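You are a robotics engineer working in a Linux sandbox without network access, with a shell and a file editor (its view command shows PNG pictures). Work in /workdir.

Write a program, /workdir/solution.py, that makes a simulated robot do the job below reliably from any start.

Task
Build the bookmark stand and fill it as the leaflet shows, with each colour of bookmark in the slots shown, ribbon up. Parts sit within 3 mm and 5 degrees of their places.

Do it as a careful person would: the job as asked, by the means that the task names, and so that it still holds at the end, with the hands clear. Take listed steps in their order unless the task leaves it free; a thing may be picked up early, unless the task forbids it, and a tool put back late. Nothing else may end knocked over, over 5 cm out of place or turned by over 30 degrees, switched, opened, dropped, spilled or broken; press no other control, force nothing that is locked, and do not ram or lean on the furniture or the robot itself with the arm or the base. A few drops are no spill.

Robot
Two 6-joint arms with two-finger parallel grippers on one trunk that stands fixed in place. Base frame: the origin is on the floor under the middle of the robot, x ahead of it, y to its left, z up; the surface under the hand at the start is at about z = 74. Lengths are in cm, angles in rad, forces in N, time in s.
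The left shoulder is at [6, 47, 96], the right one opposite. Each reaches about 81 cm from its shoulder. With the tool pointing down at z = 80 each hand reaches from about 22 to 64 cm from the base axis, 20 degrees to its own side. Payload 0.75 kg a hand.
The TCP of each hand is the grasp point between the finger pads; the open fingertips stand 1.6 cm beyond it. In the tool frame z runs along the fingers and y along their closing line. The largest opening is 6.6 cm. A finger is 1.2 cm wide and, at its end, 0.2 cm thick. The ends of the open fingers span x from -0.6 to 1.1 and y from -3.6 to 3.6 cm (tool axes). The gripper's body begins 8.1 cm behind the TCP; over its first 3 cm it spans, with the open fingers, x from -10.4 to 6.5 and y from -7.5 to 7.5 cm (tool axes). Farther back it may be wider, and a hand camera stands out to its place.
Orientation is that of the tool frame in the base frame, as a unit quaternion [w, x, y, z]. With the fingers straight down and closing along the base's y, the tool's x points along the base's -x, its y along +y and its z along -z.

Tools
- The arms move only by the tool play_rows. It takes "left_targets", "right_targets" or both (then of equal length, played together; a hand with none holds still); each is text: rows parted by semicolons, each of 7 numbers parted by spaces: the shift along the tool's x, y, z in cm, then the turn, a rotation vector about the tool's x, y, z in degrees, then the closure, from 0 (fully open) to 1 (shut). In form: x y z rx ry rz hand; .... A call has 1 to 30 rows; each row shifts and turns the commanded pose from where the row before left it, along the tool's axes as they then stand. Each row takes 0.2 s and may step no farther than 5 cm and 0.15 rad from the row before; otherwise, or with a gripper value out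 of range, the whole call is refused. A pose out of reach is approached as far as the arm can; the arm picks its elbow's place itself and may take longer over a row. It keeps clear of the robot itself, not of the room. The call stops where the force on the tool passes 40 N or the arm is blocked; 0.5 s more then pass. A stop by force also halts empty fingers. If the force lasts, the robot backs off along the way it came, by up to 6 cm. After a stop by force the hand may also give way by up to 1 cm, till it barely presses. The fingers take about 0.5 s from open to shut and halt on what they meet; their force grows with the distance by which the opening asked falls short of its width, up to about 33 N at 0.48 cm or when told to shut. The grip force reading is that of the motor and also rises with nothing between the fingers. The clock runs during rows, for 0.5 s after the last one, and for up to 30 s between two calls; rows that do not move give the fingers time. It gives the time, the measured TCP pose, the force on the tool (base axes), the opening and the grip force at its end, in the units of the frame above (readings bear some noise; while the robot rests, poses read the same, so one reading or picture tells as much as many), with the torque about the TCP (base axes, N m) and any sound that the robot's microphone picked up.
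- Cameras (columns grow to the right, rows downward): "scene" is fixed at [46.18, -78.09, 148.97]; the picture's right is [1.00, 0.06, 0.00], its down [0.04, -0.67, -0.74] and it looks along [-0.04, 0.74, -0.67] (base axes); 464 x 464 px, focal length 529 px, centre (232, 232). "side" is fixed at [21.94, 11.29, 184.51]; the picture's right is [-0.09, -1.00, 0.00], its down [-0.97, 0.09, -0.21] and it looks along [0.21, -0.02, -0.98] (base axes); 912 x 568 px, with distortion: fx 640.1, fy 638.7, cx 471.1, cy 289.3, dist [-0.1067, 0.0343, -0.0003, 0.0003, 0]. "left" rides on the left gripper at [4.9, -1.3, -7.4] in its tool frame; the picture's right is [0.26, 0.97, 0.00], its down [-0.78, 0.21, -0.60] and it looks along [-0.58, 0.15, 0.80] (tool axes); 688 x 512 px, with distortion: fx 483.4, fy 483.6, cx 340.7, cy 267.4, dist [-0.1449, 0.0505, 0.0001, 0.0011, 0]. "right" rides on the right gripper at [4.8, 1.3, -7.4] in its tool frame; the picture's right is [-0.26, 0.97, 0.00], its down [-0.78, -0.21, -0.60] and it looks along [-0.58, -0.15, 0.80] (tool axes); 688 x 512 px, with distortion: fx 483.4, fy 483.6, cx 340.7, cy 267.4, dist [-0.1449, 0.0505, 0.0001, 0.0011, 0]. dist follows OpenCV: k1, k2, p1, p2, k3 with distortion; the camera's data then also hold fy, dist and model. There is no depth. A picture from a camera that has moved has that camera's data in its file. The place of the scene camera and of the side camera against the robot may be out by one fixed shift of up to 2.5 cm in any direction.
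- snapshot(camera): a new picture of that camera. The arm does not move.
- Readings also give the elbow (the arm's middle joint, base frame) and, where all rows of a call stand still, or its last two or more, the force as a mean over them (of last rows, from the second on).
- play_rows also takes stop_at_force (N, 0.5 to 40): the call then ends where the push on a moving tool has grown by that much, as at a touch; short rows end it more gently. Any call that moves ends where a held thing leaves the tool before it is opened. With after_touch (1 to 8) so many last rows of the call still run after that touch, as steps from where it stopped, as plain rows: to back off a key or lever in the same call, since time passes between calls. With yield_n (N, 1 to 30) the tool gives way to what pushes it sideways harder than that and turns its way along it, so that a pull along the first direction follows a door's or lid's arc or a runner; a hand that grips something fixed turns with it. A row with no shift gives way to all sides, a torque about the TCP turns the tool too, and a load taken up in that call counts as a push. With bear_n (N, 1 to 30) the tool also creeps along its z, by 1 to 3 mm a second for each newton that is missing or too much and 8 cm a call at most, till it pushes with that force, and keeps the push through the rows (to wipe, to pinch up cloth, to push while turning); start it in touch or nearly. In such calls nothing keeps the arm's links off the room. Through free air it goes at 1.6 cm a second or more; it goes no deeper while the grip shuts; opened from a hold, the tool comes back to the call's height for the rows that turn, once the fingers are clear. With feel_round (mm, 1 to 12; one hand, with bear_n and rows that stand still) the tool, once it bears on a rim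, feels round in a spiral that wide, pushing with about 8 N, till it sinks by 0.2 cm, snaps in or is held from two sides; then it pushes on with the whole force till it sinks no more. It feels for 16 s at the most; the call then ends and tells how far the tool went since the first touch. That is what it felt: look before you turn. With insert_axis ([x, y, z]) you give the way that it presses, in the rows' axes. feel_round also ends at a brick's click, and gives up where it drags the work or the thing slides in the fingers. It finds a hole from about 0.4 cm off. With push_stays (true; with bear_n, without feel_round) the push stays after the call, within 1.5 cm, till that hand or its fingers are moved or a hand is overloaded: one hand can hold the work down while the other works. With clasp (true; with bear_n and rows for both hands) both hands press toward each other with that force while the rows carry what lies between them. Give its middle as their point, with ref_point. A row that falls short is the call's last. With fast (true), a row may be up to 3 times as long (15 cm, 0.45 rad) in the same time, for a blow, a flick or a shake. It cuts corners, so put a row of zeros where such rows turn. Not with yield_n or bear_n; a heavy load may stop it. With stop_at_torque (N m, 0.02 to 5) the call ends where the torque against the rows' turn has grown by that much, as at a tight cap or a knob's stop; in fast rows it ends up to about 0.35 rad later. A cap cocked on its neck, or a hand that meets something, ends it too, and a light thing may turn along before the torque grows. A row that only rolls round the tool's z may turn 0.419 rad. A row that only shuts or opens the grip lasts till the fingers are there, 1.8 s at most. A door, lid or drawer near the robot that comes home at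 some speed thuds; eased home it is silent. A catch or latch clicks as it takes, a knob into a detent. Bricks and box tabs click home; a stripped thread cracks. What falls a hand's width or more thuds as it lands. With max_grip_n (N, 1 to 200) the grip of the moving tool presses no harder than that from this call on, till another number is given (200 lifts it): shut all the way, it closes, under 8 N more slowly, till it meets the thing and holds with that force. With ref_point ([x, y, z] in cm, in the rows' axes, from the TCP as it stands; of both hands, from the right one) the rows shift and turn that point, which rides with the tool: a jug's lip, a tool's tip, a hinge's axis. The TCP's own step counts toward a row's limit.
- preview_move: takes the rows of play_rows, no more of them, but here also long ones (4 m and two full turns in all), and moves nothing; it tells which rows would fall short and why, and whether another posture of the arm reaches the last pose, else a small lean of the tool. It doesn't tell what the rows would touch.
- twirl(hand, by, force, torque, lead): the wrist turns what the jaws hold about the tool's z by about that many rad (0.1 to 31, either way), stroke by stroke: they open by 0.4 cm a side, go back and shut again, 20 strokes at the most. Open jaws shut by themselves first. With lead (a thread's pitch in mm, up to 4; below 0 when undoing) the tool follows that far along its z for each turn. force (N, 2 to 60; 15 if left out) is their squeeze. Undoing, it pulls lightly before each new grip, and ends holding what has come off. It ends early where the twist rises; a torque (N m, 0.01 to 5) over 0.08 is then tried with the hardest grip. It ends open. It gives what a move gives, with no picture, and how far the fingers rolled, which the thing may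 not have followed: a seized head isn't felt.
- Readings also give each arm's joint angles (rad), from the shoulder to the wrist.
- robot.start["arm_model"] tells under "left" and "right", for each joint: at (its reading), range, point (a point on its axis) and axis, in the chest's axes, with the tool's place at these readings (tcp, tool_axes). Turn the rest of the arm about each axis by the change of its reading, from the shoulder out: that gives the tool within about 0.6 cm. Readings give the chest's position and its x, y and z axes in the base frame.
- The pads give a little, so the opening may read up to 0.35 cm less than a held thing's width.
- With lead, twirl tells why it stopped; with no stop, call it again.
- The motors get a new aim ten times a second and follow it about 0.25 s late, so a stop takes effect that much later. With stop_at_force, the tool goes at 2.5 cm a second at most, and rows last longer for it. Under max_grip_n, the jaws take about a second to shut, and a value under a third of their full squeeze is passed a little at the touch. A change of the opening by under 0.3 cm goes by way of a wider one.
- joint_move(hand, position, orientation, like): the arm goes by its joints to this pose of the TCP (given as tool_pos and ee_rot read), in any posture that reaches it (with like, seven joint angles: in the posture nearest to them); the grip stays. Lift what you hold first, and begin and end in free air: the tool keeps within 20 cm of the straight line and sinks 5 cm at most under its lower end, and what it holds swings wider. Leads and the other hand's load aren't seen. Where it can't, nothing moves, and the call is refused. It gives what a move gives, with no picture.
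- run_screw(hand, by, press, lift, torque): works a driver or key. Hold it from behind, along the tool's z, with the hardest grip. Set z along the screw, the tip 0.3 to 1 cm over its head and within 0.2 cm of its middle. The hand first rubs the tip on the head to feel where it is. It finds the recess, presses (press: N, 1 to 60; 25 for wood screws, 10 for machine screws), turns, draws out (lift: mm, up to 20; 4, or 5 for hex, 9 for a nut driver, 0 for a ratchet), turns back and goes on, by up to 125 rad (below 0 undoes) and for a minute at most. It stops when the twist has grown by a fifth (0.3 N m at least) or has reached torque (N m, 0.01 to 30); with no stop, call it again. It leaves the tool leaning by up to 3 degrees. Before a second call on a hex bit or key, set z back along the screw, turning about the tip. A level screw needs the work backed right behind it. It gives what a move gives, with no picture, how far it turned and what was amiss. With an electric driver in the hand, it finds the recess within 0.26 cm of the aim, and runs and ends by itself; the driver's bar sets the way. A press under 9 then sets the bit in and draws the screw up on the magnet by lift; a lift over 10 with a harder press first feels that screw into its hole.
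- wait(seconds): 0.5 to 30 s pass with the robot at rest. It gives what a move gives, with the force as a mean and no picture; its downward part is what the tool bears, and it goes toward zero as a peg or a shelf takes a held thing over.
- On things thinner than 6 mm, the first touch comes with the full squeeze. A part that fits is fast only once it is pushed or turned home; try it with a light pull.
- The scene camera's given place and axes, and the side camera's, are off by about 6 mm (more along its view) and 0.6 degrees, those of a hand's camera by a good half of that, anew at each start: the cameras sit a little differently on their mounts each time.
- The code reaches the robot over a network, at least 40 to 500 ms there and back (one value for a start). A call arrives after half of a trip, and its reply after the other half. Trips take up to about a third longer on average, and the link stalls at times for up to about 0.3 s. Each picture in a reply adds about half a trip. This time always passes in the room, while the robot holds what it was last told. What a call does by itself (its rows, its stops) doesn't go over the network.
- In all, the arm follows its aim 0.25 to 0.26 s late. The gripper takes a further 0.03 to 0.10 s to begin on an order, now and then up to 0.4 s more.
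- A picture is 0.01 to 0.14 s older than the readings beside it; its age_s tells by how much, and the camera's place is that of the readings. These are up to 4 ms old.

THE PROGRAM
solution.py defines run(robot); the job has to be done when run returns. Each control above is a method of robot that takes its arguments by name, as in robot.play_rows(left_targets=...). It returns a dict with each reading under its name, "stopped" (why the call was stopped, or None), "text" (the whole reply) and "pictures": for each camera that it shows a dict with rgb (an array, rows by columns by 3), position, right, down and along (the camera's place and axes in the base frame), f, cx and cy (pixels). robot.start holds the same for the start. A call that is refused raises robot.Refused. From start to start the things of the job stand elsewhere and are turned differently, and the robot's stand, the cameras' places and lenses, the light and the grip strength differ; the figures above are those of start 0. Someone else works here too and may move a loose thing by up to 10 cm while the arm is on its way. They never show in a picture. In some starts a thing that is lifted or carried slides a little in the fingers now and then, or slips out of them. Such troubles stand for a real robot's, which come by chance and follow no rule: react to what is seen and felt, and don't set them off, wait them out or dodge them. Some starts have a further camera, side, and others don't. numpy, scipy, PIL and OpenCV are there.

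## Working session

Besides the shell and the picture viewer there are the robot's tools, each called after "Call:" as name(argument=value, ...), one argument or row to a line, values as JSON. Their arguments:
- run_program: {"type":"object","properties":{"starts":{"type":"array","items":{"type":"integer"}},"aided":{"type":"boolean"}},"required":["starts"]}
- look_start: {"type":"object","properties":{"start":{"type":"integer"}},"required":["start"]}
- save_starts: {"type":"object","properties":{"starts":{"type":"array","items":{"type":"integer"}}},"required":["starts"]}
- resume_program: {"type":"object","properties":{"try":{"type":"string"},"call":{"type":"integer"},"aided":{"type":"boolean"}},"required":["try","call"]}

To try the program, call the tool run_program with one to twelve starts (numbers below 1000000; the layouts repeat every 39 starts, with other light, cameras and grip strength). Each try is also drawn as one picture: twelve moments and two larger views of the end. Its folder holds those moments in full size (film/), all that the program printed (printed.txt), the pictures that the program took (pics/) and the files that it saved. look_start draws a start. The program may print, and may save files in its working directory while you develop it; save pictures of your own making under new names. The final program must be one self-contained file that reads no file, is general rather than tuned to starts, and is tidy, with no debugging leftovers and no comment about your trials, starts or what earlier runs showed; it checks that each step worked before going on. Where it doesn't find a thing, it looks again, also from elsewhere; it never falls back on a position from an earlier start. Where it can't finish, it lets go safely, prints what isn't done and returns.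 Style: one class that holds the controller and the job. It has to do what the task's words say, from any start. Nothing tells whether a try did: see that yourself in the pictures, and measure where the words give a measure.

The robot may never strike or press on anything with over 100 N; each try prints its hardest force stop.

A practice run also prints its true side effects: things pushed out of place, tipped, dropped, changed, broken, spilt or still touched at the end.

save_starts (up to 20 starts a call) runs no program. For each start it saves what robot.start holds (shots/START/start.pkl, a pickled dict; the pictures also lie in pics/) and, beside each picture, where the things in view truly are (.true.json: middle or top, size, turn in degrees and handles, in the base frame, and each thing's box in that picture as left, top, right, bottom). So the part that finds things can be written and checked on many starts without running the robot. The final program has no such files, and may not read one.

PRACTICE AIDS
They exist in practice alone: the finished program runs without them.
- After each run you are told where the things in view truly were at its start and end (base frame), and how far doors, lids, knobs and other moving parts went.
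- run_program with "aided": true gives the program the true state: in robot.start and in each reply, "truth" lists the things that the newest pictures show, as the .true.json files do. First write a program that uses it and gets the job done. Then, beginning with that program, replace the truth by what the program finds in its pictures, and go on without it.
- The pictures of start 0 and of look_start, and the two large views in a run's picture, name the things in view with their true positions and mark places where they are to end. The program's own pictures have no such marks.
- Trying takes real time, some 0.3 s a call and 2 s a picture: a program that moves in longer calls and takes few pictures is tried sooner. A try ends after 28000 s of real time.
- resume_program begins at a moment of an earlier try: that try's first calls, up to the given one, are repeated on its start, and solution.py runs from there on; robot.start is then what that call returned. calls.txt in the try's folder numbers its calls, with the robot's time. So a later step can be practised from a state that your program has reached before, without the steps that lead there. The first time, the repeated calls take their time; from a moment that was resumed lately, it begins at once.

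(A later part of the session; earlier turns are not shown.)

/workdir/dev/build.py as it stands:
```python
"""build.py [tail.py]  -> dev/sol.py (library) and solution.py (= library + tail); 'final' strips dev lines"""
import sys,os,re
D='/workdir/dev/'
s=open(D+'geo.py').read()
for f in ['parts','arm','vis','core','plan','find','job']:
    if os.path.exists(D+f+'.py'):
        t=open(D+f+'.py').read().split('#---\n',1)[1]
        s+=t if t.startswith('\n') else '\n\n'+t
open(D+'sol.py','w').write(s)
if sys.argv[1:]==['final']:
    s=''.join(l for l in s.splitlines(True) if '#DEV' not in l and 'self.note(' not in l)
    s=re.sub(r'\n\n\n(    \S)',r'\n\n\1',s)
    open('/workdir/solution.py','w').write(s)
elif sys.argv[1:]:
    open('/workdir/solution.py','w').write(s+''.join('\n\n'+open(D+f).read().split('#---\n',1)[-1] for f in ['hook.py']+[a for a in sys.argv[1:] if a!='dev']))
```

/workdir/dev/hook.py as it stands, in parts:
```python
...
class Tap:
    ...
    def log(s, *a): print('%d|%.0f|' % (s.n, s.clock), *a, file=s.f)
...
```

Call:
run_program(
  starts=[161,162,163,164,165,166,167,168,169,170,171,172],
  aided=true,
)

```text
start 161: the program ran to its end; ended at 1190 s after 656 calls; force stops 0; side effects: none; picture: runs/044_start161/film.png
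truly, at the start (base frame, cm): bookmark stand base middle [44.1, -2.5, 74.7], turned -167.0 degrees; stepped side middle [63.9, 34.7, 80.1], turned -90.0 degrees; stepped side middle [63.9, 20.3, 80.1], turned -90.0 degrees; slotted rail middle [36.5, 21.7, 75.5], turned -126.0 degrees; slotted rail middle [50.7, 27.5, 75.9], turned -90.0 degrees; pink sign middle [55.3, 27.5, 76.8], turned -90.0 degrees; blue back board middle [59.5, 27.5, 77.6], turned -90.0 degrees; green bookmark middle [58.2, -34.9, 82.7], turned -90.0 degrees; pink bookmark middle [49.2, -40.7, 82.7], turned -90.0 degrees; yellow bookmark middle [48.8, -23.3, 82.7], turned -90.0 degrees; blue bookmark middle [57.8, -29.1, 82.7], turned -90.0 degrees; yellow bookmark middle [58.2, -40.7, 82.7], turned -90.0 degrees; blue bookmark middle [49.2, -34.9, 82.7], turned -90.0 degrees; green bookmark middle [49.2, -29.1, 82.7], turned -90.0 degrees; pink bookmark middle [58.2, -23.3, 82.7], turned -90.0 degrees
truly, at the end (base frame, cm): bookmark stand base middle [29.6, 4.0, 74.7], turned -91.0 degrees; stepped side middle [29.4, -7.2, 77.7], turned -1.0 degrees; stepped side middle [29.9, 15.2, 77.7], turned -1.0 degrees; slotted rail middle [27.5, 4.1, 77.3], turned -91.0 degrees; slotted rail middle [33.0, 4.0, 80.5], turned -91.0 degrees; pink sign middle [24.2, 4.1, 77.6], turned -91.0 degrees; blue back board middle [35.0, 3.9, 81.4], turned -91.0 degrees; green bookmark middle [32.8, 1.5, 87.8], turned -91.0 degrees; pink bookmark middle [27.5, 6.7, 84.6], turned -92.0 degrees; yellow bookmark middle [27.5, 1.6, 84.6], turned -91.0 degrees; blue bookmark middle [33.1, 6.6, 87.8], turned -91.0 degrees; yellow bookmark middle [33.0, 11.7, 87.8], turned -91.0 degrees; blue bookmark middle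 [27.1, -3.5, 84.6], turned -91.0 degrees; green bookmark middle [27.5, 11.6, 84.6], turned -91.0 degrees; pink bookmark middle [32.8, -3.7, 87.8], turned -91.0 degrees; bookmark holder middle [53.5, -32.0, 75.6], turned -90.0 degrees
Trouble: the base has moved.
The stand is built and filled.

start 162: the program ran to its end; ended at 983 s after 540 calls; force stops 0; side effects: none; picture: runs/044_start162/film.png
truly, at the start (base frame, cm): bookmark stand base middle [44.2, 11.3, 74.7], turned 172.0 degrees; stepped side middle [58.9, 44.7, 80.1], turned -90.0 degrees; stepped side middle [58.9, 30.3, 80.1], turned -90.0 degrees; slotted rail middle [40.3, 37.5, 75.9], turned -90.0 degrees; slotted rail middle [34.0, 34.1, 75.1], turned -90.0 degrees; pink sign middle [50.3, 37.5, 76.8], turned -90.0 degrees; blue back board middle [54.5, 37.5, 77.6], turned -90.0 degrees; green bookmark middle [53.1, -26.8, 82.7], turned -90.0 degrees; pink bookmark middle [44.1, -32.6, 82.7], turned -90.0 degrees; yellow bookmark middle [43.8, -15.2, 82.7], turned -90.0 degrees; blue bookmark middle [52.8, -21.0, 82.7], turned -90.0 degrees; yellow bookmark middle [53.1, -32.6, 82.7], turned -90.0 degrees; blue bookmark middle [44.1, -26.8, 82.7], turned -90.0 degrees; green bookmark middle [44.1, -21.0, 82.7], turned -90.0 degrees; pink bookmark middle [53.1, -15.2, 82.7], turned -90.0 degrees; wood parts board middle [49.5, 37.5, 75.9], turned -90.0 degrees
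truly, at the end (base frame, cm): bookmark stand base middle [30.0, 4.3, 74.7], turned 92.0 degrees; stepped side middle [30.3, -6.9, 77.7], turned 2.0 degrees; stepped side middle [29.6, 15.5, 77.7], turned 2.0 degrees; slotted rail middle [27.8, 4.2, 77.3], turned 92.0 degrees; slotted rail middle [33.4, 4.4, 80.5], turned -88.0 degrees; pink sign middle [24.5, 4.1, 77.6], turned -88.0 degrees; blue back board middle [35.3, 4.5, 81.4], turned -88.0 degrees; green bookmark middle [33.5, 1.9, 87.8], turned -88.0 degrees; pink bookmark middle [27.5, 6.9, 84.6], turned -88.0 degrees; yellow bookmark middle [28.1, 1.8, 84.6], turned -88.0 degrees; blue bookmark middle [33.3, 7.0, 87.8], turned -88.0 degrees; yellow bookmark middle [33.2, 12.2, 87.8], turned -88.0 degrees; blue bookmark middle [28.2, -3.3, 84.6], turned -88.0 degrees; green bookmark middle [27.6, 11.9, 84.6], turned -88.0 degrees; pink bookmark middle [33.4, -3.2, 87.8], turned -88.0 degrees; wood parts board middle [49.5, 37.5, 75.9], turned -90.0 degrees
The stand is built and filled.

start 163: the program ran to its end; ended at 1333 s after 720 calls; force stops 0; side effects: none; picture: runs/044_start163/film.png
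truly, at the start (base frame, cm): bookmark stand base middle [48.6, 5.8, 74.7], turned -140.0 degrees; stepped side middle [63.9, 44.7, 80.1], turned -90.0 degrees; stepped side middle [63.9, 30.3, 80.1], turned -90.0 degrees; slotted rail middle [46.3, 36.4, 75.9], turned 77.0 degrees; slotted rail middle [33.3, 42.5, 75.1], turned -69.0 degrees; pink sign middle [55.3, 37.5, 76.8], turned -90.0 degrees; blue back board middle [59.5, 37.5, 77.6], turned -90.0 degrees; green bookmark middle [59.5, -26.3, 82.7], turned -83.0 degrees; pink bookmark middle [51.3, -33.2, 82.7], turned -83.0 degrees; yellow bookmark middle [48.7, -16.0, 82.7], turned -83.0 degrees; blue bookmark middle [58.4, -20.6, 82.7], turned -83.0 degrees; yellow bookmark middle [60.2, -32.1, 82.7], turned -83.0 degrees; blue bookmark middle [50.5, -27.5, 82.7], turned -83.0 degrees; green bookmark middle [49.8, -21.7, 82.7], turned -83.0 degrees; pink bookmark middle [58.0, -14.8, 82.7], turned -83.0 degrees; wood parts board middle [54.5, 37.5, 75.9], turned -90.0 degrees
truly, at the end (base frame, cm): bookmark stand base middle [29.4, 3.8, 74.7], turned -92.0 degrees; stepped side middle [28.9, -7.4, 77.7], turned -2.0 degrees; stepped side middle [29.8, 15.0, 77.7], turned -2.0 degrees; slotted rail middle [32.7, 3.7, 80.5], turned 88.0 degrees; slotted rail middle [27.2, 3.9, 77.3], turned -92.0 degrees; pink sign middle [24.0, 4.0, 77.6], turned -92.0 degrees; blue back board middle [34.7, 3.6, 81.4], turned -92.0 degrees; green bookmark middle [32.8, 1.1, 87.8], turned -92.0 degrees; pink bookmark middle [27.0, 6.4, 84.6], turned 88.0 degrees; yellow bookmark middle [26.9, 1.4, 84.6], turned -92.0 degrees; blue bookmark middle [32.9, 6.3, 87.8], turned -92.0 degrees; yellow bookmark middle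 [32.8, 11.4, 87.8], turned -92.0 degrees; blue bookmark middle [26.7, -3.7, 84.6], turned 88.0 degrees; green bookmark middle [27.6, 11.5, 84.6], turned 88.0 degrees; pink bookmark middle [32.6, -3.9, 87.8], turned -92.0 degrees; wood parts board middle [54.2, 37.6, 75.9], turned -90.0 degrees
The stand is built and filled.

start 164: the program ran to its end; ended at 1404 s after 693 calls; force stops 0; side effects: none; picture: runs/044_start164/film.png
truly, at the start (base frame, cm): bookmark stand base middle [38.6, 11.4, 74.7], turned 105.0 degrees; stepped side middle [58.8, 50.2, 80.1], turned -90.0 degrees; stepped side middle [58.9, 35.8, 80.1], turned -90.0 degrees; slotted rail middle [36.7, 46.7, 75.7], turned 70.0 degrees; slotted rail middle [45.6, 42.9, 75.9], turned -90.0 degrees; pink sign middle [50.2, 43.0, 76.8], turned -90.0 degrees; blue back board middle [54.4, 43.0, 77.6], turned -90.0 degrees; green bookmark middle [53.2, -20.6, 82.7], turned -86.0 degrees; pink bookmark middle [44.6, -27.0, 82.7], turned -86.0 degrees; yellow bookmark middle [43.2, -9.6, 82.7], turned -86.0 degrees; blue bookmark middle [52.5, -14.8, 82.7], turned -86.0 degrees; yellow bookmark middle [53.6, -26.4, 82.7], turned -86.0 degrees; blue bookmark middle [44.3, -21.2, 82.7], turned -86.0 degrees; green bookmark middle [43.9, -15.4, 82.7], turned -86.0 degrees; pink bookmark middle [52.5, -9.0, 82.7], turned -86.0 degrees; wood parts board middle [49.4, 43.0, 75.9], turned -90.0 degrees
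truly, at the end (base frame, cm): bookmark stand base middle [28.8, 3.8, 74.7], turned 90.0 degrees; stepped side middle [28.7, -7.4, 77.7], turned 0.0 degrees; stepped side middle [28.9, 15.0, 77.7], turned 0.0 degrees; slotted rail middle [26.6, 3.8, 77.3], turned -90.0 degrees; slotted rail middle [32.2, 3.8, 80.5], turned -91.0 degrees; pink sign middle [23.4, 3.8, 77.6], turned -90.0 degrees; blue back board middle [34.2, 3.8, 81.4], turned -90.0 degrees; green bookmark middle [32.0, 1.3, 87.8], turned 89.0 degrees; pink bookmark middle [26.5, 6.4, 84.6], turned 90.0 degrees; yellow bookmark middle [26.5, 1.3, 84.6], turned 90.0 degrees; blue bookmark middle [32.4, 6.3, 87.8], turned -91.0 degrees; yellow bookmark middle [32.1, 11.3, 87.8], turned 89.0 degrees; blue bookmark middle [26.8, -3.7, 84.6], turned 90.0 degrees; green bookmark middle [26.6, 11.5, 84.6], turned 90.0 degrees; pink bookmark middle [32.4, -3.9, 87.8], turned 89.0 degrees; wood parts board middle [49.4, 43.0, 75.9], turned -90.0 degrees
Trouble: the base has moved.
The stand is built and filled.

start 165: the program ran to its end; ended at 973 s after 545 calls; force stops 0; side effects: none; picture: runs/044_start165/film.png
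truly, at the start (base frame, cm): bookmark stand base middle [40.4, 2.4, 74.7], turned 94.0 degrees; stepped side middle [63.9, 39.7, 80.1], turned -90.0 degrees; stepped side middle [63.9, 25.3, 80.1], turned -90.0 degrees; slotted rail middle [49.0, 31.9, 75.9], turned 77.0 degrees; slotted rail middle [40.2, 31.5, 75.1], turned -95.0 degrees; pink sign middle [55.3, 32.5, 76.8], turned -90.0 degrees; blue back board middle [59.5, 32.5, 77.6], turned -90.0 degrees; green bookmark middle [58.2, -29.9, 82.7], turned -90.0 degrees; pink bookmark middle [49.2, -35.7, 82.7], turned -90.0 degrees; yellow bookmark middle [48.8, -18.3, 82.7], turned -90.0 degrees; blue bookmark middle [57.8, -24.1, 82.7], turned -90.0 degrees; yellow bookmark middle [58.2, -35.7, 82.7], turned -90.0 degrees; blue bookmark middle [49.2, -29.9, 82.7], turned -90.0 degrees; green bookmark middle [49.2, -24.1, 82.7], turned -90.0 degrees; pink bookmark middle [58.2, -18.3, 82.7], turned -90.0 degrees; wood parts board middle [54.5, 32.5, 75.9], turned -90.0 degrees
truly, at the end (base frame, cm): bookmark stand base middle [29.9, 3.9, 74.7], turned 91.0 degrees; stepped side middle [30.2, -7.2, 77.7], turned 1.0 degrees; stepped side middle [29.7, 15.2, 77.7], turned 1.0 degrees; slotted rail middle [33.4, 4.1, 80.5], turned 91.0 degrees; slotted rail middle [27.8, 4.0, 77.3], turned -89.0 degrees; pink sign middle [24.6, 3.8, 77.6], turned -89.0 degrees; blue back board middle [35.3, 4.1, 81.4], turned -89.0 degrees; green bookmark middle [33.2, 1.5, 87.8], turned -88.0 degrees; pink bookmark middle [27.5, 6.6, 84.6], turned -89.0 degrees; yellow bookmark middle [27.6, 1.5, 84.6], turned -89.0 degrees; blue bookmark middle [33.1, 6.6, 87.8], turned -89.0 degrees; yellow bookmark middle [33.0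, 11.8, 87.8], turned -89.0 degrees; blue bookmark middle [28.1, -3.7, 84.6], turned -89.0 degrees; green bookmark middle [27.6, 11.6, 84.6], turned -89.0 degrees; pink bookmark middle [33.3, -3.5, 87.8], turned -89.0 degrees; bookmark holder middle [53.5, -27.0, 75.6], turned -90.0 degrees
The stand is built and filled.

start 166: the program ran to its end; ended at 1234 s after 658 calls; force stops 0; side effects: none; picture: runs/044_start166/film.png
truly, at the start (base frame, cm): bookmark stand base middle [51.9, -6.2, 74.7], turned -179.0 degrees; stepped side middle [63.3, 35.9, 80.1], turned -89.0 degrees; stepped side middle [63.6, 21.5, 80.1], turned -89.0 degrees; slotted rail middle [50.1, 17.8, 75.9], turned -89.0 degrees; slotted rail middle [34.8, 19.4, 75.1], turned 77.0 degrees; pink sign middle [54.9, 28.5, 76.8], turned -89.0 degrees; blue back board middle [59.1, 28.6, 77.6], turned -89.0 degrees; green bookmark middle [58.6, -34.6, 82.7], turned -87.0 degrees; pink bookmark middle [50.0, -40.9, 82.7], turned -87.0 degrees; yellow bookmark middle [48.7, -23.6, 82.7], turned -87.0 degrees; blue bookmark middle [58.0, -28.9, 82.7], turned -87.0 degrees; yellow bookmark middle [59.0, -40.4, 82.7], turned -87.0 degrees; blue bookmark middle [49.6, -35.1, 82.7], turned -87.0 degrees; green bookmark middle [49.3, -29.3, 82.7], turned -87.0 degrees; pink bookmark middle [58.0, -23.1, 82.7], turned -87.0 degrees; wood parts board middle [54.1, 28.5, 75.9], turned -89.0 degrees
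truly, at the end (base frame, cm): bookmark stand base middle [30.1, 3.8, 74.7], turned -93.0 degrees; stepped side middle [29.5, -7.4, 77.7], turned -3.0 degrees; stepped side middle [30.7, 15.0, 77.7], turned -3.0 degrees; slotted rail middle [27.9, 3.9, 77.3], turned 87.0 degrees; slotted rail middle [33.5, 3.6, 80.5], turned 87.0 degrees; pink sign middle [24.7, 4.0, 77.6], turned -93.0 degrees; blue back board middle [35.5, 3.5, 81.4], turned -93.0 degrees; green bookmark middle [33.2, 1.1, 87.8], turned 87.0 degrees; pink bookmark middle [28.0, 6.5, 84.6], turned 87.0 degrees; yellow bookmark middle [28.0, 1.4, 84.6], turned 87.0 degrees; blue bookmark middle [33.7, 6.2, 87.8], turned 87.0 degrees; yellow bookmark middle [34.1, 11.3, 87.8], turned 87.0 degrees; blue bookmark middle [27.5, -3.8, 84.6], turned 86.0 degrees; green bookmark middle [28.2, 11.5, 84.6], turned 87.0 degrees; pink bookmark middle [33.0, -4.0, 87.8], turned 87.0 degrees; bookmark holder middle [53.8, -32.0, 75.6], turned -87.0 degrees
Trouble: the rail 2 has moved.
Trouble: the holder came up with the bookmark 2.
The stand is built and filled.

start 167: the program ran to its end; ended at 951 s after 551 calls; force stops 0; side effects: none; picture: runs/044_start167/film.png
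truly, at the start (base frame, cm): bookmark stand base middle [48.5, 1.7, 74.7], turned -83.0 degrees; stepped side middle [58.9, 39.7, 80.1], turned -90.0 degrees; stepped side middle [58.9, 25.3, 80.1], turned -90.0 degrees; slotted rail middle [40.3, 32.5, 75.9], turned -90.0 degrees; slotted rail middle [32.6, 22.9, 75.1], turned 87.0 degrees; pink sign middle [50.3, 32.5, 76.8], turned -90.0 degrees; blue back board middle [54.5, 32.5, 77.6], turned -90.0 degrees; green bookmark middle [53.2, -29.9, 82.7], turned -90.0 degrees; pink bookmark middle [44.2, -35.7, 82.7], turned -90.0 degrees; yellow bookmark middle [43.9, -18.3, 82.7], turned -90.0 degrees; blue bookmark middle [52.9, -24.1, 82.7], turned -90.0 degrees; yellow bookmark middle [53.2, -35.7, 82.7], turned -90.0 degrees; blue bookmark middle [44.2, -29.9, 82.7], turned -90.0 degrees; green bookmark middle [44.2, -24.1, 82.7], turned -90.0 degrees; pink bookmark middle [53.2, -18.3, 82.7], turned -90.0 degrees; bookmark holder middle [48.5, -27.0, 75.6], turned -90.0 degrees
truly, at the end (base frame, cm): bookmark stand base middle [29.3, 3.9, 74.7], turned -88.0 degrees; stepped side middle [29.9, -7.3, 77.7], turned 2.0 degrees; stepped side middle [28.9, 15.1, 77.7], turned 2.0 degrees; slotted rail middle [32.8, 4.1, 80.5], turned 92.0 degrees; slotted rail middle [27.2, 3.8, 77.3], turned -88.0 degrees; pink sign middle [24.0, 3.6, 77.6], turned -88.0 degrees; blue back board middle [34.7, 4.1, 81.4], turned -88.0 degrees; green bookmark middle [32.8, 1.5, 87.8], turned -88.0 degrees; pink bookmark middle [27.2, 6.3, 84.6], turned -88.0 degrees; yellow bookmark middle [27.1, 1.3, 84.6], turned -88.0 degrees; blue bookmark middle [32.9, 6.7, 87.8], turned -88.0 degrees; yellow bookmark middle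 [32.5, 11.7, 87.8], turned -88.0 degrees; blue bookmark middle [27.3, -3.8, 84.6], turned -88.0 degrees; green bookmark middle [26.7, 11.4, 84.6], turned -88.0 degrees; pink bookmark middle [33.2, -3.6, 87.8], turned -88.0 degrees; bookmark holder middle [48.5, -27.0, 75.6], turned -90.0 degrees
Trouble: the base has moved.
Trouble: the rail 2 has moved.
The stand is built and filled.

start 168: the program ran to its end; ended at 1364 s after 672 calls; force stops 0; side effects: none; picture: runs/044_start168/film.png
truly, at the start (base frame, cm): bookmark stand base middle [44.7, 1.5, 74.7], turned 94.0 degrees; stepped side middle [58.9, 39.7, 80.1], turned -90.0 degrees; stepped side middle [58.9, 25.3, 80.1], turned -90.0 degrees; slotted rail middle [36.5, 34.6, 75.8], turned 52.0 degrees; slotted rail middle [30.3, 7.2, 75.1], turned -87.0 degrees; pink sign middle [50.3, 32.5, 76.8], turned -90.0 degrees; blue back board middle [54.5, 32.5, 77.6], turned -90.0 degrees; green bookmark middle [53.2, -29.9, 82.7], turned -90.0 degrees; pink bookmark middle [44.2, -35.7, 82.7], turned -90.0 degrees; yellow bookmark middle [43.8, -18.3, 82.7], turned -90.0 degrees; blue bookmark middle [52.8, -24.1, 82.7], turned -90.0 degrees; yellow bookmark middle [53.2, -35.7, 82.7], turned -90.0 degrees; blue bookmark middle [44.2, -29.9, 82.7], turned -90.0 degrees; green bookmark middle [44.2, -24.1, 82.7], turned -90.0 degrees; pink bookmark middle [53.2, -18.3, 82.7], turned -90.0 degrees; bookmark holder middle [48.5, -27.0, 75.6], turned -90.0 degrees
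truly, at the end (base frame, cm): bookmark stand base middle [29.3, 3.6, 74.7], turned 91.0 degrees; stepped side middle [29.6, -7.5, 77.7], turned 1.0 degrees; stepped side middle [29.1, 14.9, 77.7], turned 1.0 degrees; slotted rail middle [32.8, 3.7, 80.5], turned 91.0 degrees; slotted rail middle [27.1, 3.6, 77.3], turned -89.0 degrees; pink sign middle [23.9, 3.5, 77.6], turned -89.0 degrees; blue back board middle [34.7, 3.7, 81.4], turned -89.0 degrees; green bookmark middle [33.0, 1.1, 87.8], turned 91.0 degrees; pink bookmark middle [26.9, 6.1, 84.6], turned 91.0 degrees; yellow bookmark middle [27.0, 1.1, 84.6], turned 91.0 degrees; blue bookmark middle [32.5, 6.3, 87.8], turned 91.0 degrees; yellow bookmark middle [32.6, 11.4, 87.8], turned 92.0 degrees; blue bookmark middle [27.5, -4.0, 84.6], turned 91.0 degrees; green bookmark middle [27.0, 11.3, 84.6], turned 91.0 degrees; pink bookmark middle [32.7, -4.0, 87.8], turned 91.0 degrees; wood parts board middle [49.5, 32.5, 75.9], turned -90.0 degrees
The stand is built and filled.

start 169: the program ran to its end; ended at 1081 s after 639 calls; force stops 0; side effects: none; picture: runs/044_start169/film.png
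truly, at the start (base frame, cm): bookmark stand base middle [46.0, 9.8, 74.7], turned -105.0 degrees; stepped side middle [63.9, 49.7, 80.1], turned -90.0 degrees; stepped side middle [63.9, 35.3, 80.1], turned -90.0 degrees; slotted rail middle [34.8, 43.0, 75.1], turned 63.0 degrees; slotted rail middle [50.7, 42.5, 75.9], turned -90.0 degrees; pink sign middle [55.3, 42.5, 76.8], turned -90.0 degrees; blue back board middle [59.5, 42.5, 77.6], turned -90.0 degrees; green bookmark middle [59.1, -22.6, 82.7], turned -84.0 degrees; pink bookmark middle [50.8, -29.4, 82.7], turned -84.0 degrees; yellow bookmark middle [48.6, -12.1, 82.7], turned -84.0 degrees; blue bookmark middle [58.2, -16.9, 82.7], turned -84.0 degrees; yellow bookmark middle [59.8, -28.4, 82.7], turned -84.0 degrees; blue bookmark middle [50.2, -23.6, 82.7], turned -84.0 degrees; green bookmark middle [49.5, -17.9, 82.7], turned -84.0 degrees; pink bookmark middle [57.8, -11.1, 82.7], turned -84.0 degrees; wood parts board middle [54.5, 42.5, 75.9], turned -90.0 degrees
truly, at the end (base frame, cm): bookmark stand base middle [29.5, 3.9, 74.7], turned -89.0 degrees; stepped side middle [29.7, -7.3, 77.7], turned 1.0 degrees; stepped side middle [29.3, 15.1, 77.7], turned 1.0 degrees; slotted rail middle [32.9, 4.0, 80.5], turned 91.0 degrees; slotted rail middle [27.3, 3.9, 77.3], turned -89.0 degrees; pink sign middle [24.1, 3.9, 77.6], turned -89.0 degrees; blue back board middle [34.9, 4.0, 81.4], turned -89.0 degrees; green bookmark middle [32.9, 1.4, 87.8], turned -90.0 degrees; pink bookmark middle [27.1, 6.5, 84.6], turned -89.0 degrees; yellow bookmark middle [27.3, 1.3, 84.6], turned -89.0 degrees; blue bookmark middle [33.0, 6.5, 87.8], turned -89.0 degrees; yellow bookmark middle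 [32.6, 11.6, 87.8], turned -89.0 degrees; blue bookmark middle [27.4, -3.8, 84.6], turned -89.0 degrees; green bookmark middle [27.1, 11.5, 84.6], turned -89.0 degrees; pink bookmark middle [32.8, -3.7, 87.8], turned -89.0 degrees; wood parts board middle [54.5, 42.5, 75.9], turned -90.0 degrees
Trouble: the rail 2 has moved.
The stand is built and filled.

start 170: the program ran to its end; ended at 1098 s after 597 calls; force stops 0; side effects: none; picture: runs/044_start170/film.png
truly, at the start (base frame, cm): bookmark stand base middle [43.1, 5.7, 74.7], turned -22.0 degrees; stepped side middle [58.9, 44.7, 80.1], turned -90.0 degrees; stepped side middle [58.9, 30.3, 80.1], turned -90.0 degrees; slotted rail middle [37.0, 45.5, 75.7], turned -106.0 degrees; slotted rail middle [45.7, 37.5, 75.9], turned -90.0 degrees; pink sign middle [50.3, 37.5, 76.8], turned -90.0 degrees; blue back board middle [54.5, 37.5, 77.6], turned -90.0 degrees; green bookmark middle [54.5, -26.3, 82.7], turned -79.0 degrees; pink bookmark middle [46.7, -33.6, 82.7], turned -79.0 degrees; yellow bookmark middle [43.2, -16.6, 82.7], turned -79.0 degrees; blue bookmark middle [53.1, -20.6, 82.7], turned -79.0 degrees; yellow bookmark middle [55.6, -32.0, 82.7], turned -79.0 degrees; blue bookmark middle [45.6, -27.9, 82.7], turned -79.0 degrees; green bookmark middle [44.6, -22.2, 82.7], turned -79.0 degrees; pink bookmark middle [52.4, -14.9, 82.7], turned -79.0 degrees; bookmark holder middle [49.4, -24.3, 75.6], turned -79.0 degrees
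truly, at the end (base frame, cm): bookmark stand base middle [29.3, 4.2, 74.7], turned -88.0 degrees; stepped side middle [29.7, -7.0, 77.7], turned 2.0 degrees; stepped side middle [29.0, 15.4, 77.7], turned 2.0 degrees; slotted rail middle [32.8, 4.4, 80.5], turned -88.0 degrees; slotted rail middle [27.2, 4.2, 77.3], turned 92.0 degrees; pink sign middle [24.0, 4.0, 77.6], turned -88.0 degrees; blue back board middle [34.7, 4.4, 81.4], turned -88.0 degrees; green bookmark middle [33.0, 1.9, 87.8], turned 92.0 degrees; pink bookmark middle [26.9, 6.6, 84.6], turned 92.0 degrees; yellow bookmark middle [27.1, 1.7, 84.6], turned 92.0 degrees; blue bookmark middle [32.5, 7.0, 87.8], turned 92.0 degrees; yellow bookmark middle [32.5, 11.9, 87.8], turned 92.0 degrees; blue bookmark middle [27.2, -3.5, 84.6], turned 92.0 degrees; green bookmark middle [26.8, 11.7, 84.6], turned 92.0 degrees; pink bookmark middle [32.8, -3.4, 87.8], turned 92.0 degrees; wood parts board middle [49.6, 37.5, 75.9], turned -90.0 degrees
Trouble: the rail 2 has moved.
The stand is built and filled.

start 171: the program ran to its end; ended at 1652 s after 842 calls; force stops 0; side effects: none; picture: runs/044_start171/film.png
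truly, at the start (base frame, cm): bookmark stand base middle [44.1, 5.9, 74.7], turned 137.0 degrees; stepped side middle [63.8, 44.3, 80.1], turned -89.0 degrees; stepped side middle [64.1, 29.9, 80.1], turned -89.0 degrees; slotted rail middle [39.2, 40.3, 75.6], turned 126.0 degrees; slotted rail middle [50.7, 36.8, 75.9], turned -89.0 degrees; pink sign middle [55.3, 36.9, 76.8], turned -89.0 degrees; blue back board middle [59.5, 37.0, 77.6], turned -89.0 degrees; green bookmark middle [58.2, -24.9, 82.7], turned -90.0 degrees; pink bookmark middle [49.2, -30.7, 82.7], turned -90.0 degrees; yellow bookmark middle [48.8, -13.3, 82.7], turned -90.0 degrees; blue bookmark middle [57.8, -19.1, 82.7], turned -90.0 degrees; yellow bookmark middle [58.2, -30.7, 82.7], turned -90.0 degrees; blue bookmark middle [49.2, -24.9, 82.7], turned -90.0 degrees; green bookmark middle [49.2, -19.1, 82.7], turned -90.0 degrees; pink bookmark middle [58.2, -13.3, 82.7], turned -90.0 degrees
truly, at the end (base frame, cm): bookmark stand base middle [30.3, 3.8, 74.7], turned 92.0 degrees; stepped side middle [30.6, -7.3, 77.7], turned 2.0 degrees; stepped side middle [30.0, 15.1, 77.7], turned 2.0 degrees; slotted rail middle [33.7, 4.0, 80.5], turned 92.0 degrees; slotted rail middle [28.1, 3.7, 77.3], turned -88.0 degrees; pink sign middle [24.9, 3.7, 77.6], turned -88.0 degrees; blue back board middle [35.6, 4.0, 81.4], turned -88.0 degrees; green bookmark middle [33.6, 1.5, 87.8], turned -88.0 degrees; pink bookmark middle [28.2, 6.2, 84.6], turned -88.0 degrees; yellow bookmark middle [28.2, 1.3, 84.6], turned -88.0 degrees; blue bookmark middle [33.8, 6.5, 87.8], turned -88.0 degrees; yellow bookmark middle [33.4, 11.6, 87.8], turned -88.0 degrees; blue bookmark middle [28.2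, -3.9, 84.6], turned -88.0 degrees; green bookmark middle [27.9, 11.5, 84.6], turned -88.0 degrees; pink bookmark middle [33.9, -3.6, 87.8], turned -88.0 degrees; wood parts board middle [54.6, 36.9, 75.9], turned -89.0 degrees
Trouble: the base has moved.
Trouble: the side 1 has moved.
Trouble: the bookmark 8 and its place cannot be seen.
The stand is built and filled.

start 172: the program ran to its end; ended at 1315 s after 721 calls; force stops 0; side effects: none; picture: runs/044_start172/film.png
truly, at the start (base frame, cm): bookmark stand base middle [41.0, 2.7, 74.7], turned 129.0 degrees; stepped side middle [58.9, 39.7, 80.1], turned -90.0 degrees; stepped side middle [58.9, 25.3, 80.1], turned -90.0 degrees; slotted rail middle [31.3, 31.5, 75.1], turned 103.0 degrees; slotted rail middle [39.8, 30.7, 75.9], turned -87.0 degrees; pink sign middle [50.3, 32.5, 76.8], turned -90.0 degrees; blue back board middle [54.5, 32.5, 77.6], turned -90.0 degrees; green bookmark middle [53.2, -29.9, 82.7], turned -90.0 degrees; pink bookmark middle [44.2, -35.7, 82.7], turned -90.0 degrees; yellow bookmark middle [43.9, -18.3, 82.7], turned -90.0 degrees; blue bookmark middle [52.9, -24.1, 82.7], turned -90.0 degrees; yellow bookmark middle [53.2, -35.7, 82.7], turned -90.0 degrees; blue bookmark middle [44.2, -29.9, 82.7], turned -90.0 degrees; green bookmark middle [44.2, -24.1, 82.7], turned -90.0 degrees; pink bookmark middle [53.2, -18.3, 82.7], turned -90.0 degrees; wood parts board middle [49.5, 32.5, 75.9], turned -90.0 degrees
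truly, at the end (base frame, cm): bookmark stand base middle [29.5, 3.9, 74.7], turned 92.0 degrees; stepped side middle [29.8, -7.2, 77.7], turned 2.0 degrees; stepped side middle [29.2, 15.2, 77.7], turned 2.0 degrees; slotted rail middle [27.3, 3.9, 77.3], turned -88.0 degrees; slotted rail middle [33.0, 4.1, 80.5], turned -88.0 degrees; pink sign middle [24.1, 3.8, 77.6], turned -88.0 degrees; blue back board middle [34.9, 4.1, 81.4], turned -88.0 degrees; green bookmark middle [32.8, 1.6, 87.8], turned -88.0 degrees; pink bookmark middle [27.5, 6.4, 84.6], turned -88.0 degrees; yellow bookmark middle [27.6, 1.4, 84.6], turned -88.0 degrees; blue bookmark middle [32.6, 6.6, 87.8], turned -88.0 degrees; yellow bookmark middle [32.7, 11.8, 87.8], turned -88.0 degrees; blue bookmark middle [27.5, -3.8, 84.6], turned -89.0 degrees; green bookmark middle [27.3, 11.6, 84.6], turned -88.0 degrees; pink bookmark middle [33.2, -3.5, 87.8], turned -89.0 degrees; bookmark holder middle [48.5, -27.0, 75.6], turned -90.0 degrees
The stand is built and filled.
```

```bash
cd /workdir/dev; export OMP_NUM_THREADS=1; python3 build.py final; V=1 python3 d26.py 044 | head -20; for r in 041 044; do for d in ../runs/${r}_*; do echo -n "$(grep -c ' entry ' $d/log.txt)/$(grep -c ' leans ' $d/log.txt)/$(grep -c ' nudge ' $d/log.txt) "; done; echo; done; ./lg 044_171 "TROUBLE\|STEP\|leans" | cut -c1-100
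```

```text
044_161 0.11/0.16 0.11/0.08 0.18/0.12 0.18/0.12 0.20/0.18 0.13/0.03 0.19/0.16 0.05/0.06
044_162 0.05/0.09 0.25/0.15 0.25/0.21 0.19/0.19 0.15/0.07 0.04/0.02 0.04/0.07 0.25/0.21
044_163 0.11/0.18 0.30/0.23 0.21/0.18 0.22/0.20 0.30/0.23 0.08/0.13 0.10/0.14 0.12/0.16
044_164 0.06/0.18 0.12/0.18 0.09/0.19 0.28/0.18 0.19/0.21 0.19/0.18 0.20/0.23 0.25/0.22
044_165 0.11/0.05 0.25/0.19 0.25/0.23 0.26/0.20 0.23/0.19 0.17/0.15 0.17/0.15 0.24/0.22
044_166 0.12/0.18 0.05/0.11 0.23/0.16 0.08/0.05 0.20/0.23 0.08/0.05 0.16/0.19 0.09/0.14
044_167 0.10/0.21 0.21/0.19 0.11/0.16 0.12/0.19 0.12/0.12 0.33/0.23 0.01/0.07 0.19/0.17
044_168 0.11/0.05 0.15/0.20 0.18/0.19 0.26/0.11 0.10/0.04 0.17/0.20 0.25/0.23 0.16/0.23
044_169 0.07/0.15 0.18/0.21 0.05/0.10 0.04/0.07 0.16/0.22 0.15/0.16 0.05/0.05 0.24/0.22
044_170 0.09/0.12 0.14/0.16 0.15/0.13 0.15/0.21 0.08/0.07 0.18/0.21 0.26/0.20 0.16/0.21
044_171 0.12/0.03 0.19/0.23 0.12/0.06 0.13/0.13 0.09/0.11 0.18/0.19 0.23/0.17 0.15/0.05
044_172 0.25/0.19 0.27/0.23 0.25/0.24 0.03/0.07 0.16/0.08 0.23/0.24 0.23/0.24 0.16/0.07
n 12 true mean [-0.05 -0.01] sd [0.07 0.15] est mean [-0.   -0.04  0.01] sd [0.06 0.15 0.02]
resid mean [ 0.049 -0.021] sd [0.05  0.044] within run [0.032 0.033] between [0.041 0.031]
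by slot x [0.049 0.05  0.062 0.032 0.033 0.043 0.065 0.054] 
        y [-0.042 -0.021 -0.027 -0.024 -0.004 -0.027 -0.015 -0.011]
slope [array([ 0.838, -0.049]), array([0.973, 0.02 ])]
true [0.161 0.219 0.251 0.284 0.328] >.3 0.03125 >.25 0.11458333333333333 runs 0.16666666666666666
est [0.172 0.206 0.228 0.232 0.239] >.3 0.0 >.25 0.0 runs 0.0
parts mean
25/4/7 22/5/6 19/7/17 20/6/15 24/5/11 18/3/7 20/4/11 20/3/8 21/5/11 22/8/22 19/3/7 18/5/14 
24/6/10 19/4/6 31/8/17 28/5/16 23/3/8 20/6/12 24/3/6 21/5/17 24/6/12 22/4/11 36/7/15 21/8/18 
2 STEP sort_bookmarks
16 STEP bring_base
20 TROUBLE the base has moved
47 STEP right side
49 TROUBLE the side 1 has moved
89 STEP left side
115 STEP back board
147 STEP back rail
178 STEP front rail
209 STEP sign
292 STEP green bookmark of the front row
321 STEP pink bookmark of the front row
348 STEP yellow bookmark of the front row
374 STEP blue bookmark of the front row
402 STEP yellow bookmark of the back row
465 TROUBLE the bookmark 8 and its place cannot be seen
516 STEP blue bookmark of the back row
555 STEP green bookmark of the back row
583 STEP pink bookmark of the back row
623 STEP tidy_bookmarks
630 leans [-4.53 1.3 .25 4.15 .37 -4.39 -4.68 .11]
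693 leans [.55 -1.98 .19 -.61 .33 1.69 2.26 .04]
733 leans [.17 2.55 .19 -.64 .35 -1.29 -1.65 .09]
762 leans [.2 -1.23 .24 -.67 .39 -1.27 2.88 .14]
794 leans [.17 -4.36 .17 -.82 .3 -1.45 -.79 .23]
820 leans [.23 1.06 .21 -.81 .28 -2.43 -.75 .27]
838 leans [.2 .99 .29 -.72 .32 1.49 -.89 .28]
838 STEP retire
```

```bash
cd /workdir/dev; for r in 029 030 038 039 041 043 044; do echo -n "$r: "; for d in ../runs/${r}_*; do echo -n "$(grep -c ' entry ' $d/log.txt) "; done; echo; done; python3 - <<'EOF'
import glob,collections
for r in ('038','039','041','044'):
    c=collections.defaultdict(list)
    for d in sorted(glob.glob('/workdir/runs/%s_*'%r)):
        st=None;k=collections.Counter()
        for l in open(d+'/log.txt'):
            if ' STEP ' in l: st=l.split('STEP ')[1].strip()
            if ' entry ' in l: k[st]+=1
        for a in k: c[a].append(k[a])
    print(r,' | '.join(''.join(str(min(9,x)) for x in v) for a,v in c.items()))
EOF
```

```text
029: 18 20 21 19 24 21 18 20 21 23 
030: 30 20 41 6 100 20 22 19 19 19 18 20 
038: 20 22 20 19 23 24 19 20 25 18 22 20 
039: 22 22 22 24 21 22 18 18 25 28 23 19 
041: 25 22 19 20 24 18 20 20 21 22 19 18 
043: 19 24 
044: 24 19 31 28 23 20 24 21 24 22 36 21 
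038 111111111121 | 111111112111 | 232223222222 | 223222224233 | 322222323222 | 222222223222 | 111211121111 | 111112121112 | 111111112111 | 112111111111 | 141112111121 | 211164111121 | 111111112111 | 111111111111
039 143111111111 | 111111111111 | 222222223222 | 222234222223 | 223322222222 | 422423224372 | 122111111111 | 311122113111 | 111111111111 | 111121111111 | 111211112211 | 111311111411 | 111111111511 | 111111112211
041 112131113111 | 111111111211 | 222222222222 | 222222222232 | 232232232222 | 232232222322 | 211111121111 | 111111112111 | 221121111111 | 211111111111 | 211221211311 | 221211211111 | 211111111111 | 211111111111
044 112711111113 | 111111212211 | 529232223222 | 222422323222 | 322422322222 | 223222323593 | 111111122111 | 211121112111 | 111111111111 | 121112211111 | 211141221181 | 111112121121 | 111111111111 | 111111111121
```

```bash
cd /workdir/dev; ./lg 044_163 | sed -n '/STEP back board/,/STEP back rail/p' | grep -v "in hand\|at grasp" | cut -c1-130 | head -50; echo; ./lg 044_171 | sed -n '/STEP sign/,/STEP green/p' | grep -v "in hand\|at grasp" | cut -c1-130 | head -50
```

```text
86 STEP back board
86 grasp back board .0 [0. 0. 3.7] 0 -92.408 .0
93 width .29 [-.04 .03 .02 -.06 .03 .1]
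98 ends rail 1 -3.5 295.072 315.837 [.77 .65 .56] [1. .52 .73 .24]
101 refit base [-.13 -.09 .04 .1 .05 .13] .73 .654
101 refit rail 1 [-.14 -.14 .02 .03 .02 -.6] .722 .408
101 ends rail 1 -7.5 111.644 140.585 [.73 .52 .41] [0. .47 .66 .22]
102 hover [.28 .08 3.04 .28 -.01 3.02] [.04 .05 .04 .25 .16 .22]
105 settled [-.2 0. 2.64 -.2 -.1 2.51] [0. 0. 0.]
106 entry 2.4 [-.05 .01 2.01 -.05 .11 2.] [-.1, .7, 1.6]
107 seen [-.18 -.01 2.11 -.19 .17 1.99]
108 settled [-.07 .04 1.39 -.07 .06 1.4] [0. 0. 0.]
109 entry 1.0 [.21 .13 .75 .21 .07 1.] [.6, .2, 3.8]
110 refit base [.18 -.01 .03 .02 .31 .21] .523 .465
110 seen [.26 .05 .37 .24 .07 1.19]
111 settled [-.06 -.02 1.51 -.06 .01 1.55] [-.02 .13 0.]
112 entry 1.0 [.06 .03 .7 .06 .02 .92] [.7, -.9, 3.4]
114 refit base [.17 .01 -0. -.03 .18 .13] .495 .437
114 seen [.26 .03 .01 .23 -0. 1.19]
118 settled [-.22 0. 1.42 -.22 -.01 1.44] [-.03 .25 0.]
119 entry 1.0 [-.06 .02 .68 -.06 -0. .95] [.4, -.6, 2.4]
121 seen [.1 .03 -0. .06 -0. 1.26]
122 settled [-.3 .08 1.43 -.3 .03 1.45] [-.03 .3 0.]
123 entry 1.0 [-.05 -.03 .66 -.05 -.04 .91] [2.7, -.6, 4.0]
125 seen [.1 -.02 .3 .08 -.01 1.23]
132 hover [.14 -.07 3.01 .14 -.02 3.04] [.03 .05 .04 .28 .17 .26]
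133 settled [-.09 -.1 2.79 -.09 .02 2.76] [0. 0. 0.]
134 entry 2.4 [-.02 .03 1.75 -.02 .03 1.75] [.1, .1, 1.7]
135 seen [-.03 .07 1.82 -.03 .06 1.84]
136 settled [.01 .01 1.51 .01 .01 1.48] [0. 0. 0.]
137 entry 1.0 [.22 -.01 .59 .22 .01 .8] [1.6, -2.7, 6.3]
138 refit base [.22 -.01 .02 -.19 .13 .15] .602 .595
138 seen [.34 .02 .09 .3 -0. 1.31]
139 settled [-.09 .05 1.39 -.09 0. 1.42] [0. .17 0.]
140 entry 1.0 [.07 .12 .59 .07 .08 .9] [-.3, .5, 3.0]
142 ends rail 1 -3.5 -8.649 2.818 [.64 .55 .51] [0. .14 .62 .23]
142 seen [.22 .02 -0. .18 .11 1.23]
146 settled [-.14 -.02 1.44 -.14 -.07 1.52] [-.02 .27 0.]
147 entry 1.0 [-.1 .1 .57 -.11 -.03 .77] [1.1, -2.9, 7.0]
149 seen [-.04 .1 -0. -.08 .06 1.26]
150 settled [-.22 -.07 1.34 -.22 .05 1.35] [-.07 .25 0.]
151 entry 1.0 [-.3 -.05 .44 -.3 -.01 .41] [-4.7, 10.1, 1.9]
152 seen [.01 .01 .12 -.02 .07 1.22]
155 ends rail 1 .5 375.266 383.785 [.74 .68 .49] [1. .76 .68 .51]
158 ends rail 1 .5 360.272 369.179 [.72 .69 .44] [1. .7 .69 .44]
159 hover [.12 -.16 2.91 .12 -.17 2.91] [.03 .05 .04 .32 .14 .2]
160 settled [.09 .09 2.84 .09 .1 2.95] [0. 0. 0.]
161 entry 2.4 [.08 .09 1.66 .08 .03 1.72] [1.8, -2.7, 2.0]
162 ends rail 1 1.0 305.468 319.58 [.72 .63 .47] [1. .73 .62 .4]
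162 seen [.04 .1 1.69 .03 -.01 1.75]

209 STEP sign
209 grasp sign .0 [0. 0. 2.3] 0 -88.077 .0
216 width .32 [.05 .05 -.01 .14 .17 -.34]
222 refit sign [.06 .08 -.37 -.67 -1.48 -.66] .53 .429
225 refit sign [.06 .09 -.46 -.65 -1.46 -.5] .525 .43
225 hover [.19 -.15 2.69 .19 -.12 2.73] [.81 .1 .36 .65 2.45 .62]
227 settled [-.14 .01 2.56 -.14 -.06 2.48] [0. 0. 0.]
228 entry 2.2 [-.09 .01 1.78 -.09 -0. 1.67] [-1.5, 3.1, 3.1]
229 seen [-.1 -.15 2.47 -.11 .12 1.85]
230 settled [.05 -.11 2.6 .05 -.05 2.61] [.01 -.06 0.]
231 entry 2.2 [.1 -.11 1.69 .1 -.11 1.73] [.8, -2.0, 1.2]
232 seen [.09 -.06 1.96 .09 -.14 2.02]
235 refit sign [.04 .04 -.53 -.79 -1.27 -.52] .533 .432
237 settled [-.04 .15 2.76 -.04 .05 2.79] [.05 -.01 0.]
238 entry 2.2 [-.02 .12 1.78 -.02 .13 1.75] [-.4, .0, 2.3]
239 seen [-.07 -.01 2.49 -.08 .22 1.88]
240 settled [.06 -.13 2.58 .06 -.1 2.54] [0. -.05 0.]
241 entry 2.2 [.17 -.17 1.72 .17 -.17 1.71] [.2, .1, 1.0]
242 seen [.19 -.12 2.05 .19 -.18 2.13]
246 refit sign [.06 .03 -.76 -.72 -1.67 -.32] .538 .431
249 refit sign [.06 .06 -.57 -.58 -1.33 -.27] .543 .49
249 hover [.05 -.09 2.95 .05 -.17 2.95] [.9 .1 .39 .61 3.97 .88]
251 settled [-.03 .01 2.4 -.03 .01 2.35] [0. 0. 0.]
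252 entry 2.2 [.05 -.02 1.74 .04 .12 1.74] [.0, -.5, 1.9]
253 seen [.02 -.16 2.52 .01 .12 1.95]
255 settled [-0. -.01 2.58 -0. .08 2.56] [.01 .01 0.]
256 entry 2.2 [-.01 .02 1.79 -.01 .2 1.8] [-.4, -.9, 1.7]
257 seen [.02 .02 2.17 .02 .3 2.17]
260 refit sign [.02 .21 -.61 1.7 -1.13 -.32] .504 .394
262 settled [-.04 -.04 2.51 -.04 -.08 2.49] [-.07 .02 0.]
263 entry 2.2 [.04 -.03 1.74 .04 -.11 1.74] [-.1, -1.7, 2.2]
264 seen [.07 -.17 2.55 .07 -.12 2.08]
266 settled [-.1 -.11 2.62 -.1 -.1 2.58] [0. .05 0.]
267 entry 2.2 [-.34 -.07 1.93 -.34 -.04 1.71] [-2.7, 4.8, 5.9]
268 seen [-.35 -.17 2.2 -.35 -.04 2.1]
272 refit sign [-.03 .24 -.73 2.46 -.03 -.31] .535 .396
275 refit sign [.02 -.07 -.44 -2.81 -.93 -.33] .529 .429
275 hover [-.11 -.37 2.73 -.11 -.36 2.88] [.78 .1 .33 .66 2.24 .59]
278 settled [-.1 .1 2.54 -.1 .11 2.48] [0. 0. 0.]
279 entry 2.2 [-.08 -.07 1.63 -.08 -.03 1.51] [.5, 1.7, 2.0]
280 seen [-.07 -.13 2.33 -.07 .06 1.83]
282 settled [.15 -.03 2.56 .15 .01 2.63] [.02 -.03 0.]
283 entry 2.2 [.07 .02 1.69 .07 .15 1.67] [.2, 2.3, 1.7]
284 seen [.01 .01 1.69 .01 .11 1.61]
284 settled [.01 .01 1.69 .01 .11 1.61] [0. 0. 0.]
285 entry 1.0 [.02 .03 .49 .02 .07 .43] [-.1, -1.0, 1.6]
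286 seen [.08 .06 .61 .08 .04 .49]
287 down [.14 .07 .07 .14 .09 .01] [-1.0, .0, 8.1]
288 seen [.08 .03 -.02 .08 .08 -.1]
292 PLACED sign [.07 .04 -.04 .41 .18 .08]
```

```bash
cd /workdir/dev; export OMP_NUM_THREADS=1; grep " SEE " ../runs/044_start171/log.txt | awk -F'|' '$1>219 && $1<233' | sed 's/([^)]*)//g' | cut -c1-250; K=1 python3 rep.py 044_171:224 225 229 232
```

```text
221|466| SEE r base 1.00/0.52/0.72/13/0.2; rack 0.60/0.47/0.95/75/0.1; rail 1 0.78/0.67/0.88/60/0.6; rail 2 0.67/0.46/0.83/60/0.4; side 1 0.85/0.77/0.79/50/0.6; side 2 0.64/0.36/0.60/43/0.1; sign 0.94/0.90/0.86/125/0.6; !holder 0.23/0.21/0.99/25/0.3;
222|466| SEE l base 1.00/0.50/0.51/8/0.9; !rail 1 0.31/0.27/0.19/130/0.9; rail 2 0.97/0.64/0.50/84/1.2; !side 1 0.54/0.32/0.08/38/0.3; !sign 0.46/0.46/0.67/43/1.8; !holder 0.00/0.11/0.04/21/0.0; !back board 0.00/0.12/0.00/17/0.0; !bm1 0.00/0.16/0.00/
222|466| SEE l !sign 0.52/0.43/0.68/44/0.3
224|469| SEE r !base 0.43/0.19/0.12/25/0.1; rail 1 0.79/0.70/0.89/73/0.2; side 1 0.74/0.66/0.69/60/0.3; rail 2 0.74/0.41/0.90/40/0.1; side 2 0.60/0.48/0.55/36/0.2; sign 0.94/0.85/0.86/129/1.5; rack 0.62/0.45/0.98/25/0.2; !holder 0.24/0.18/0.99/24/0.2
225|469| SEE l base 0.68/0.50/0.57/14/0.1; !rail 1 0.23/0.23/0.14/124/0.9; rail 2 0.95/0.62/0.45/82/0.3; !side 1 0.37/0.36/0.03/58/0.2; !sign 0.46/0.46/0.66/44/1.3
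225|469| SEE l !sign 0.52/0.43/0.66/44/0.4
229|475| SEE r base 1.00/0.75/0.79/22/0.2; rail 1 0.76/0.66/0.88/67/0.3; side 1 0.51/0.48/0.60/54/0.5; side 2 0.66/0.46/0.47/35/0.1; rack 0.62/0.45/0.99/25/0.2; !holder 0.23/0.21/0.99/25/0.2; sign 0.94/0.89/0.82/107/1.4; !rail 2 0.50/0.36/0.01/17/0.2
232|480| SEE r base 0.85/0.67/0.49/23/0.1; rail 1 0.68/0.63/0.88/64/0.3; side 1 0.64/0.58/0.58/57/0.4; sign 0.89/0.71/0.84/95/1.9; side 2 0.85/0.53/0.65/28/0.1; rack 0.65/0.48/0.99/24/0.1; !holder 0.19/0.17/0.99/25/0.2; back board 1.00/0.66/0.76/16/0
```

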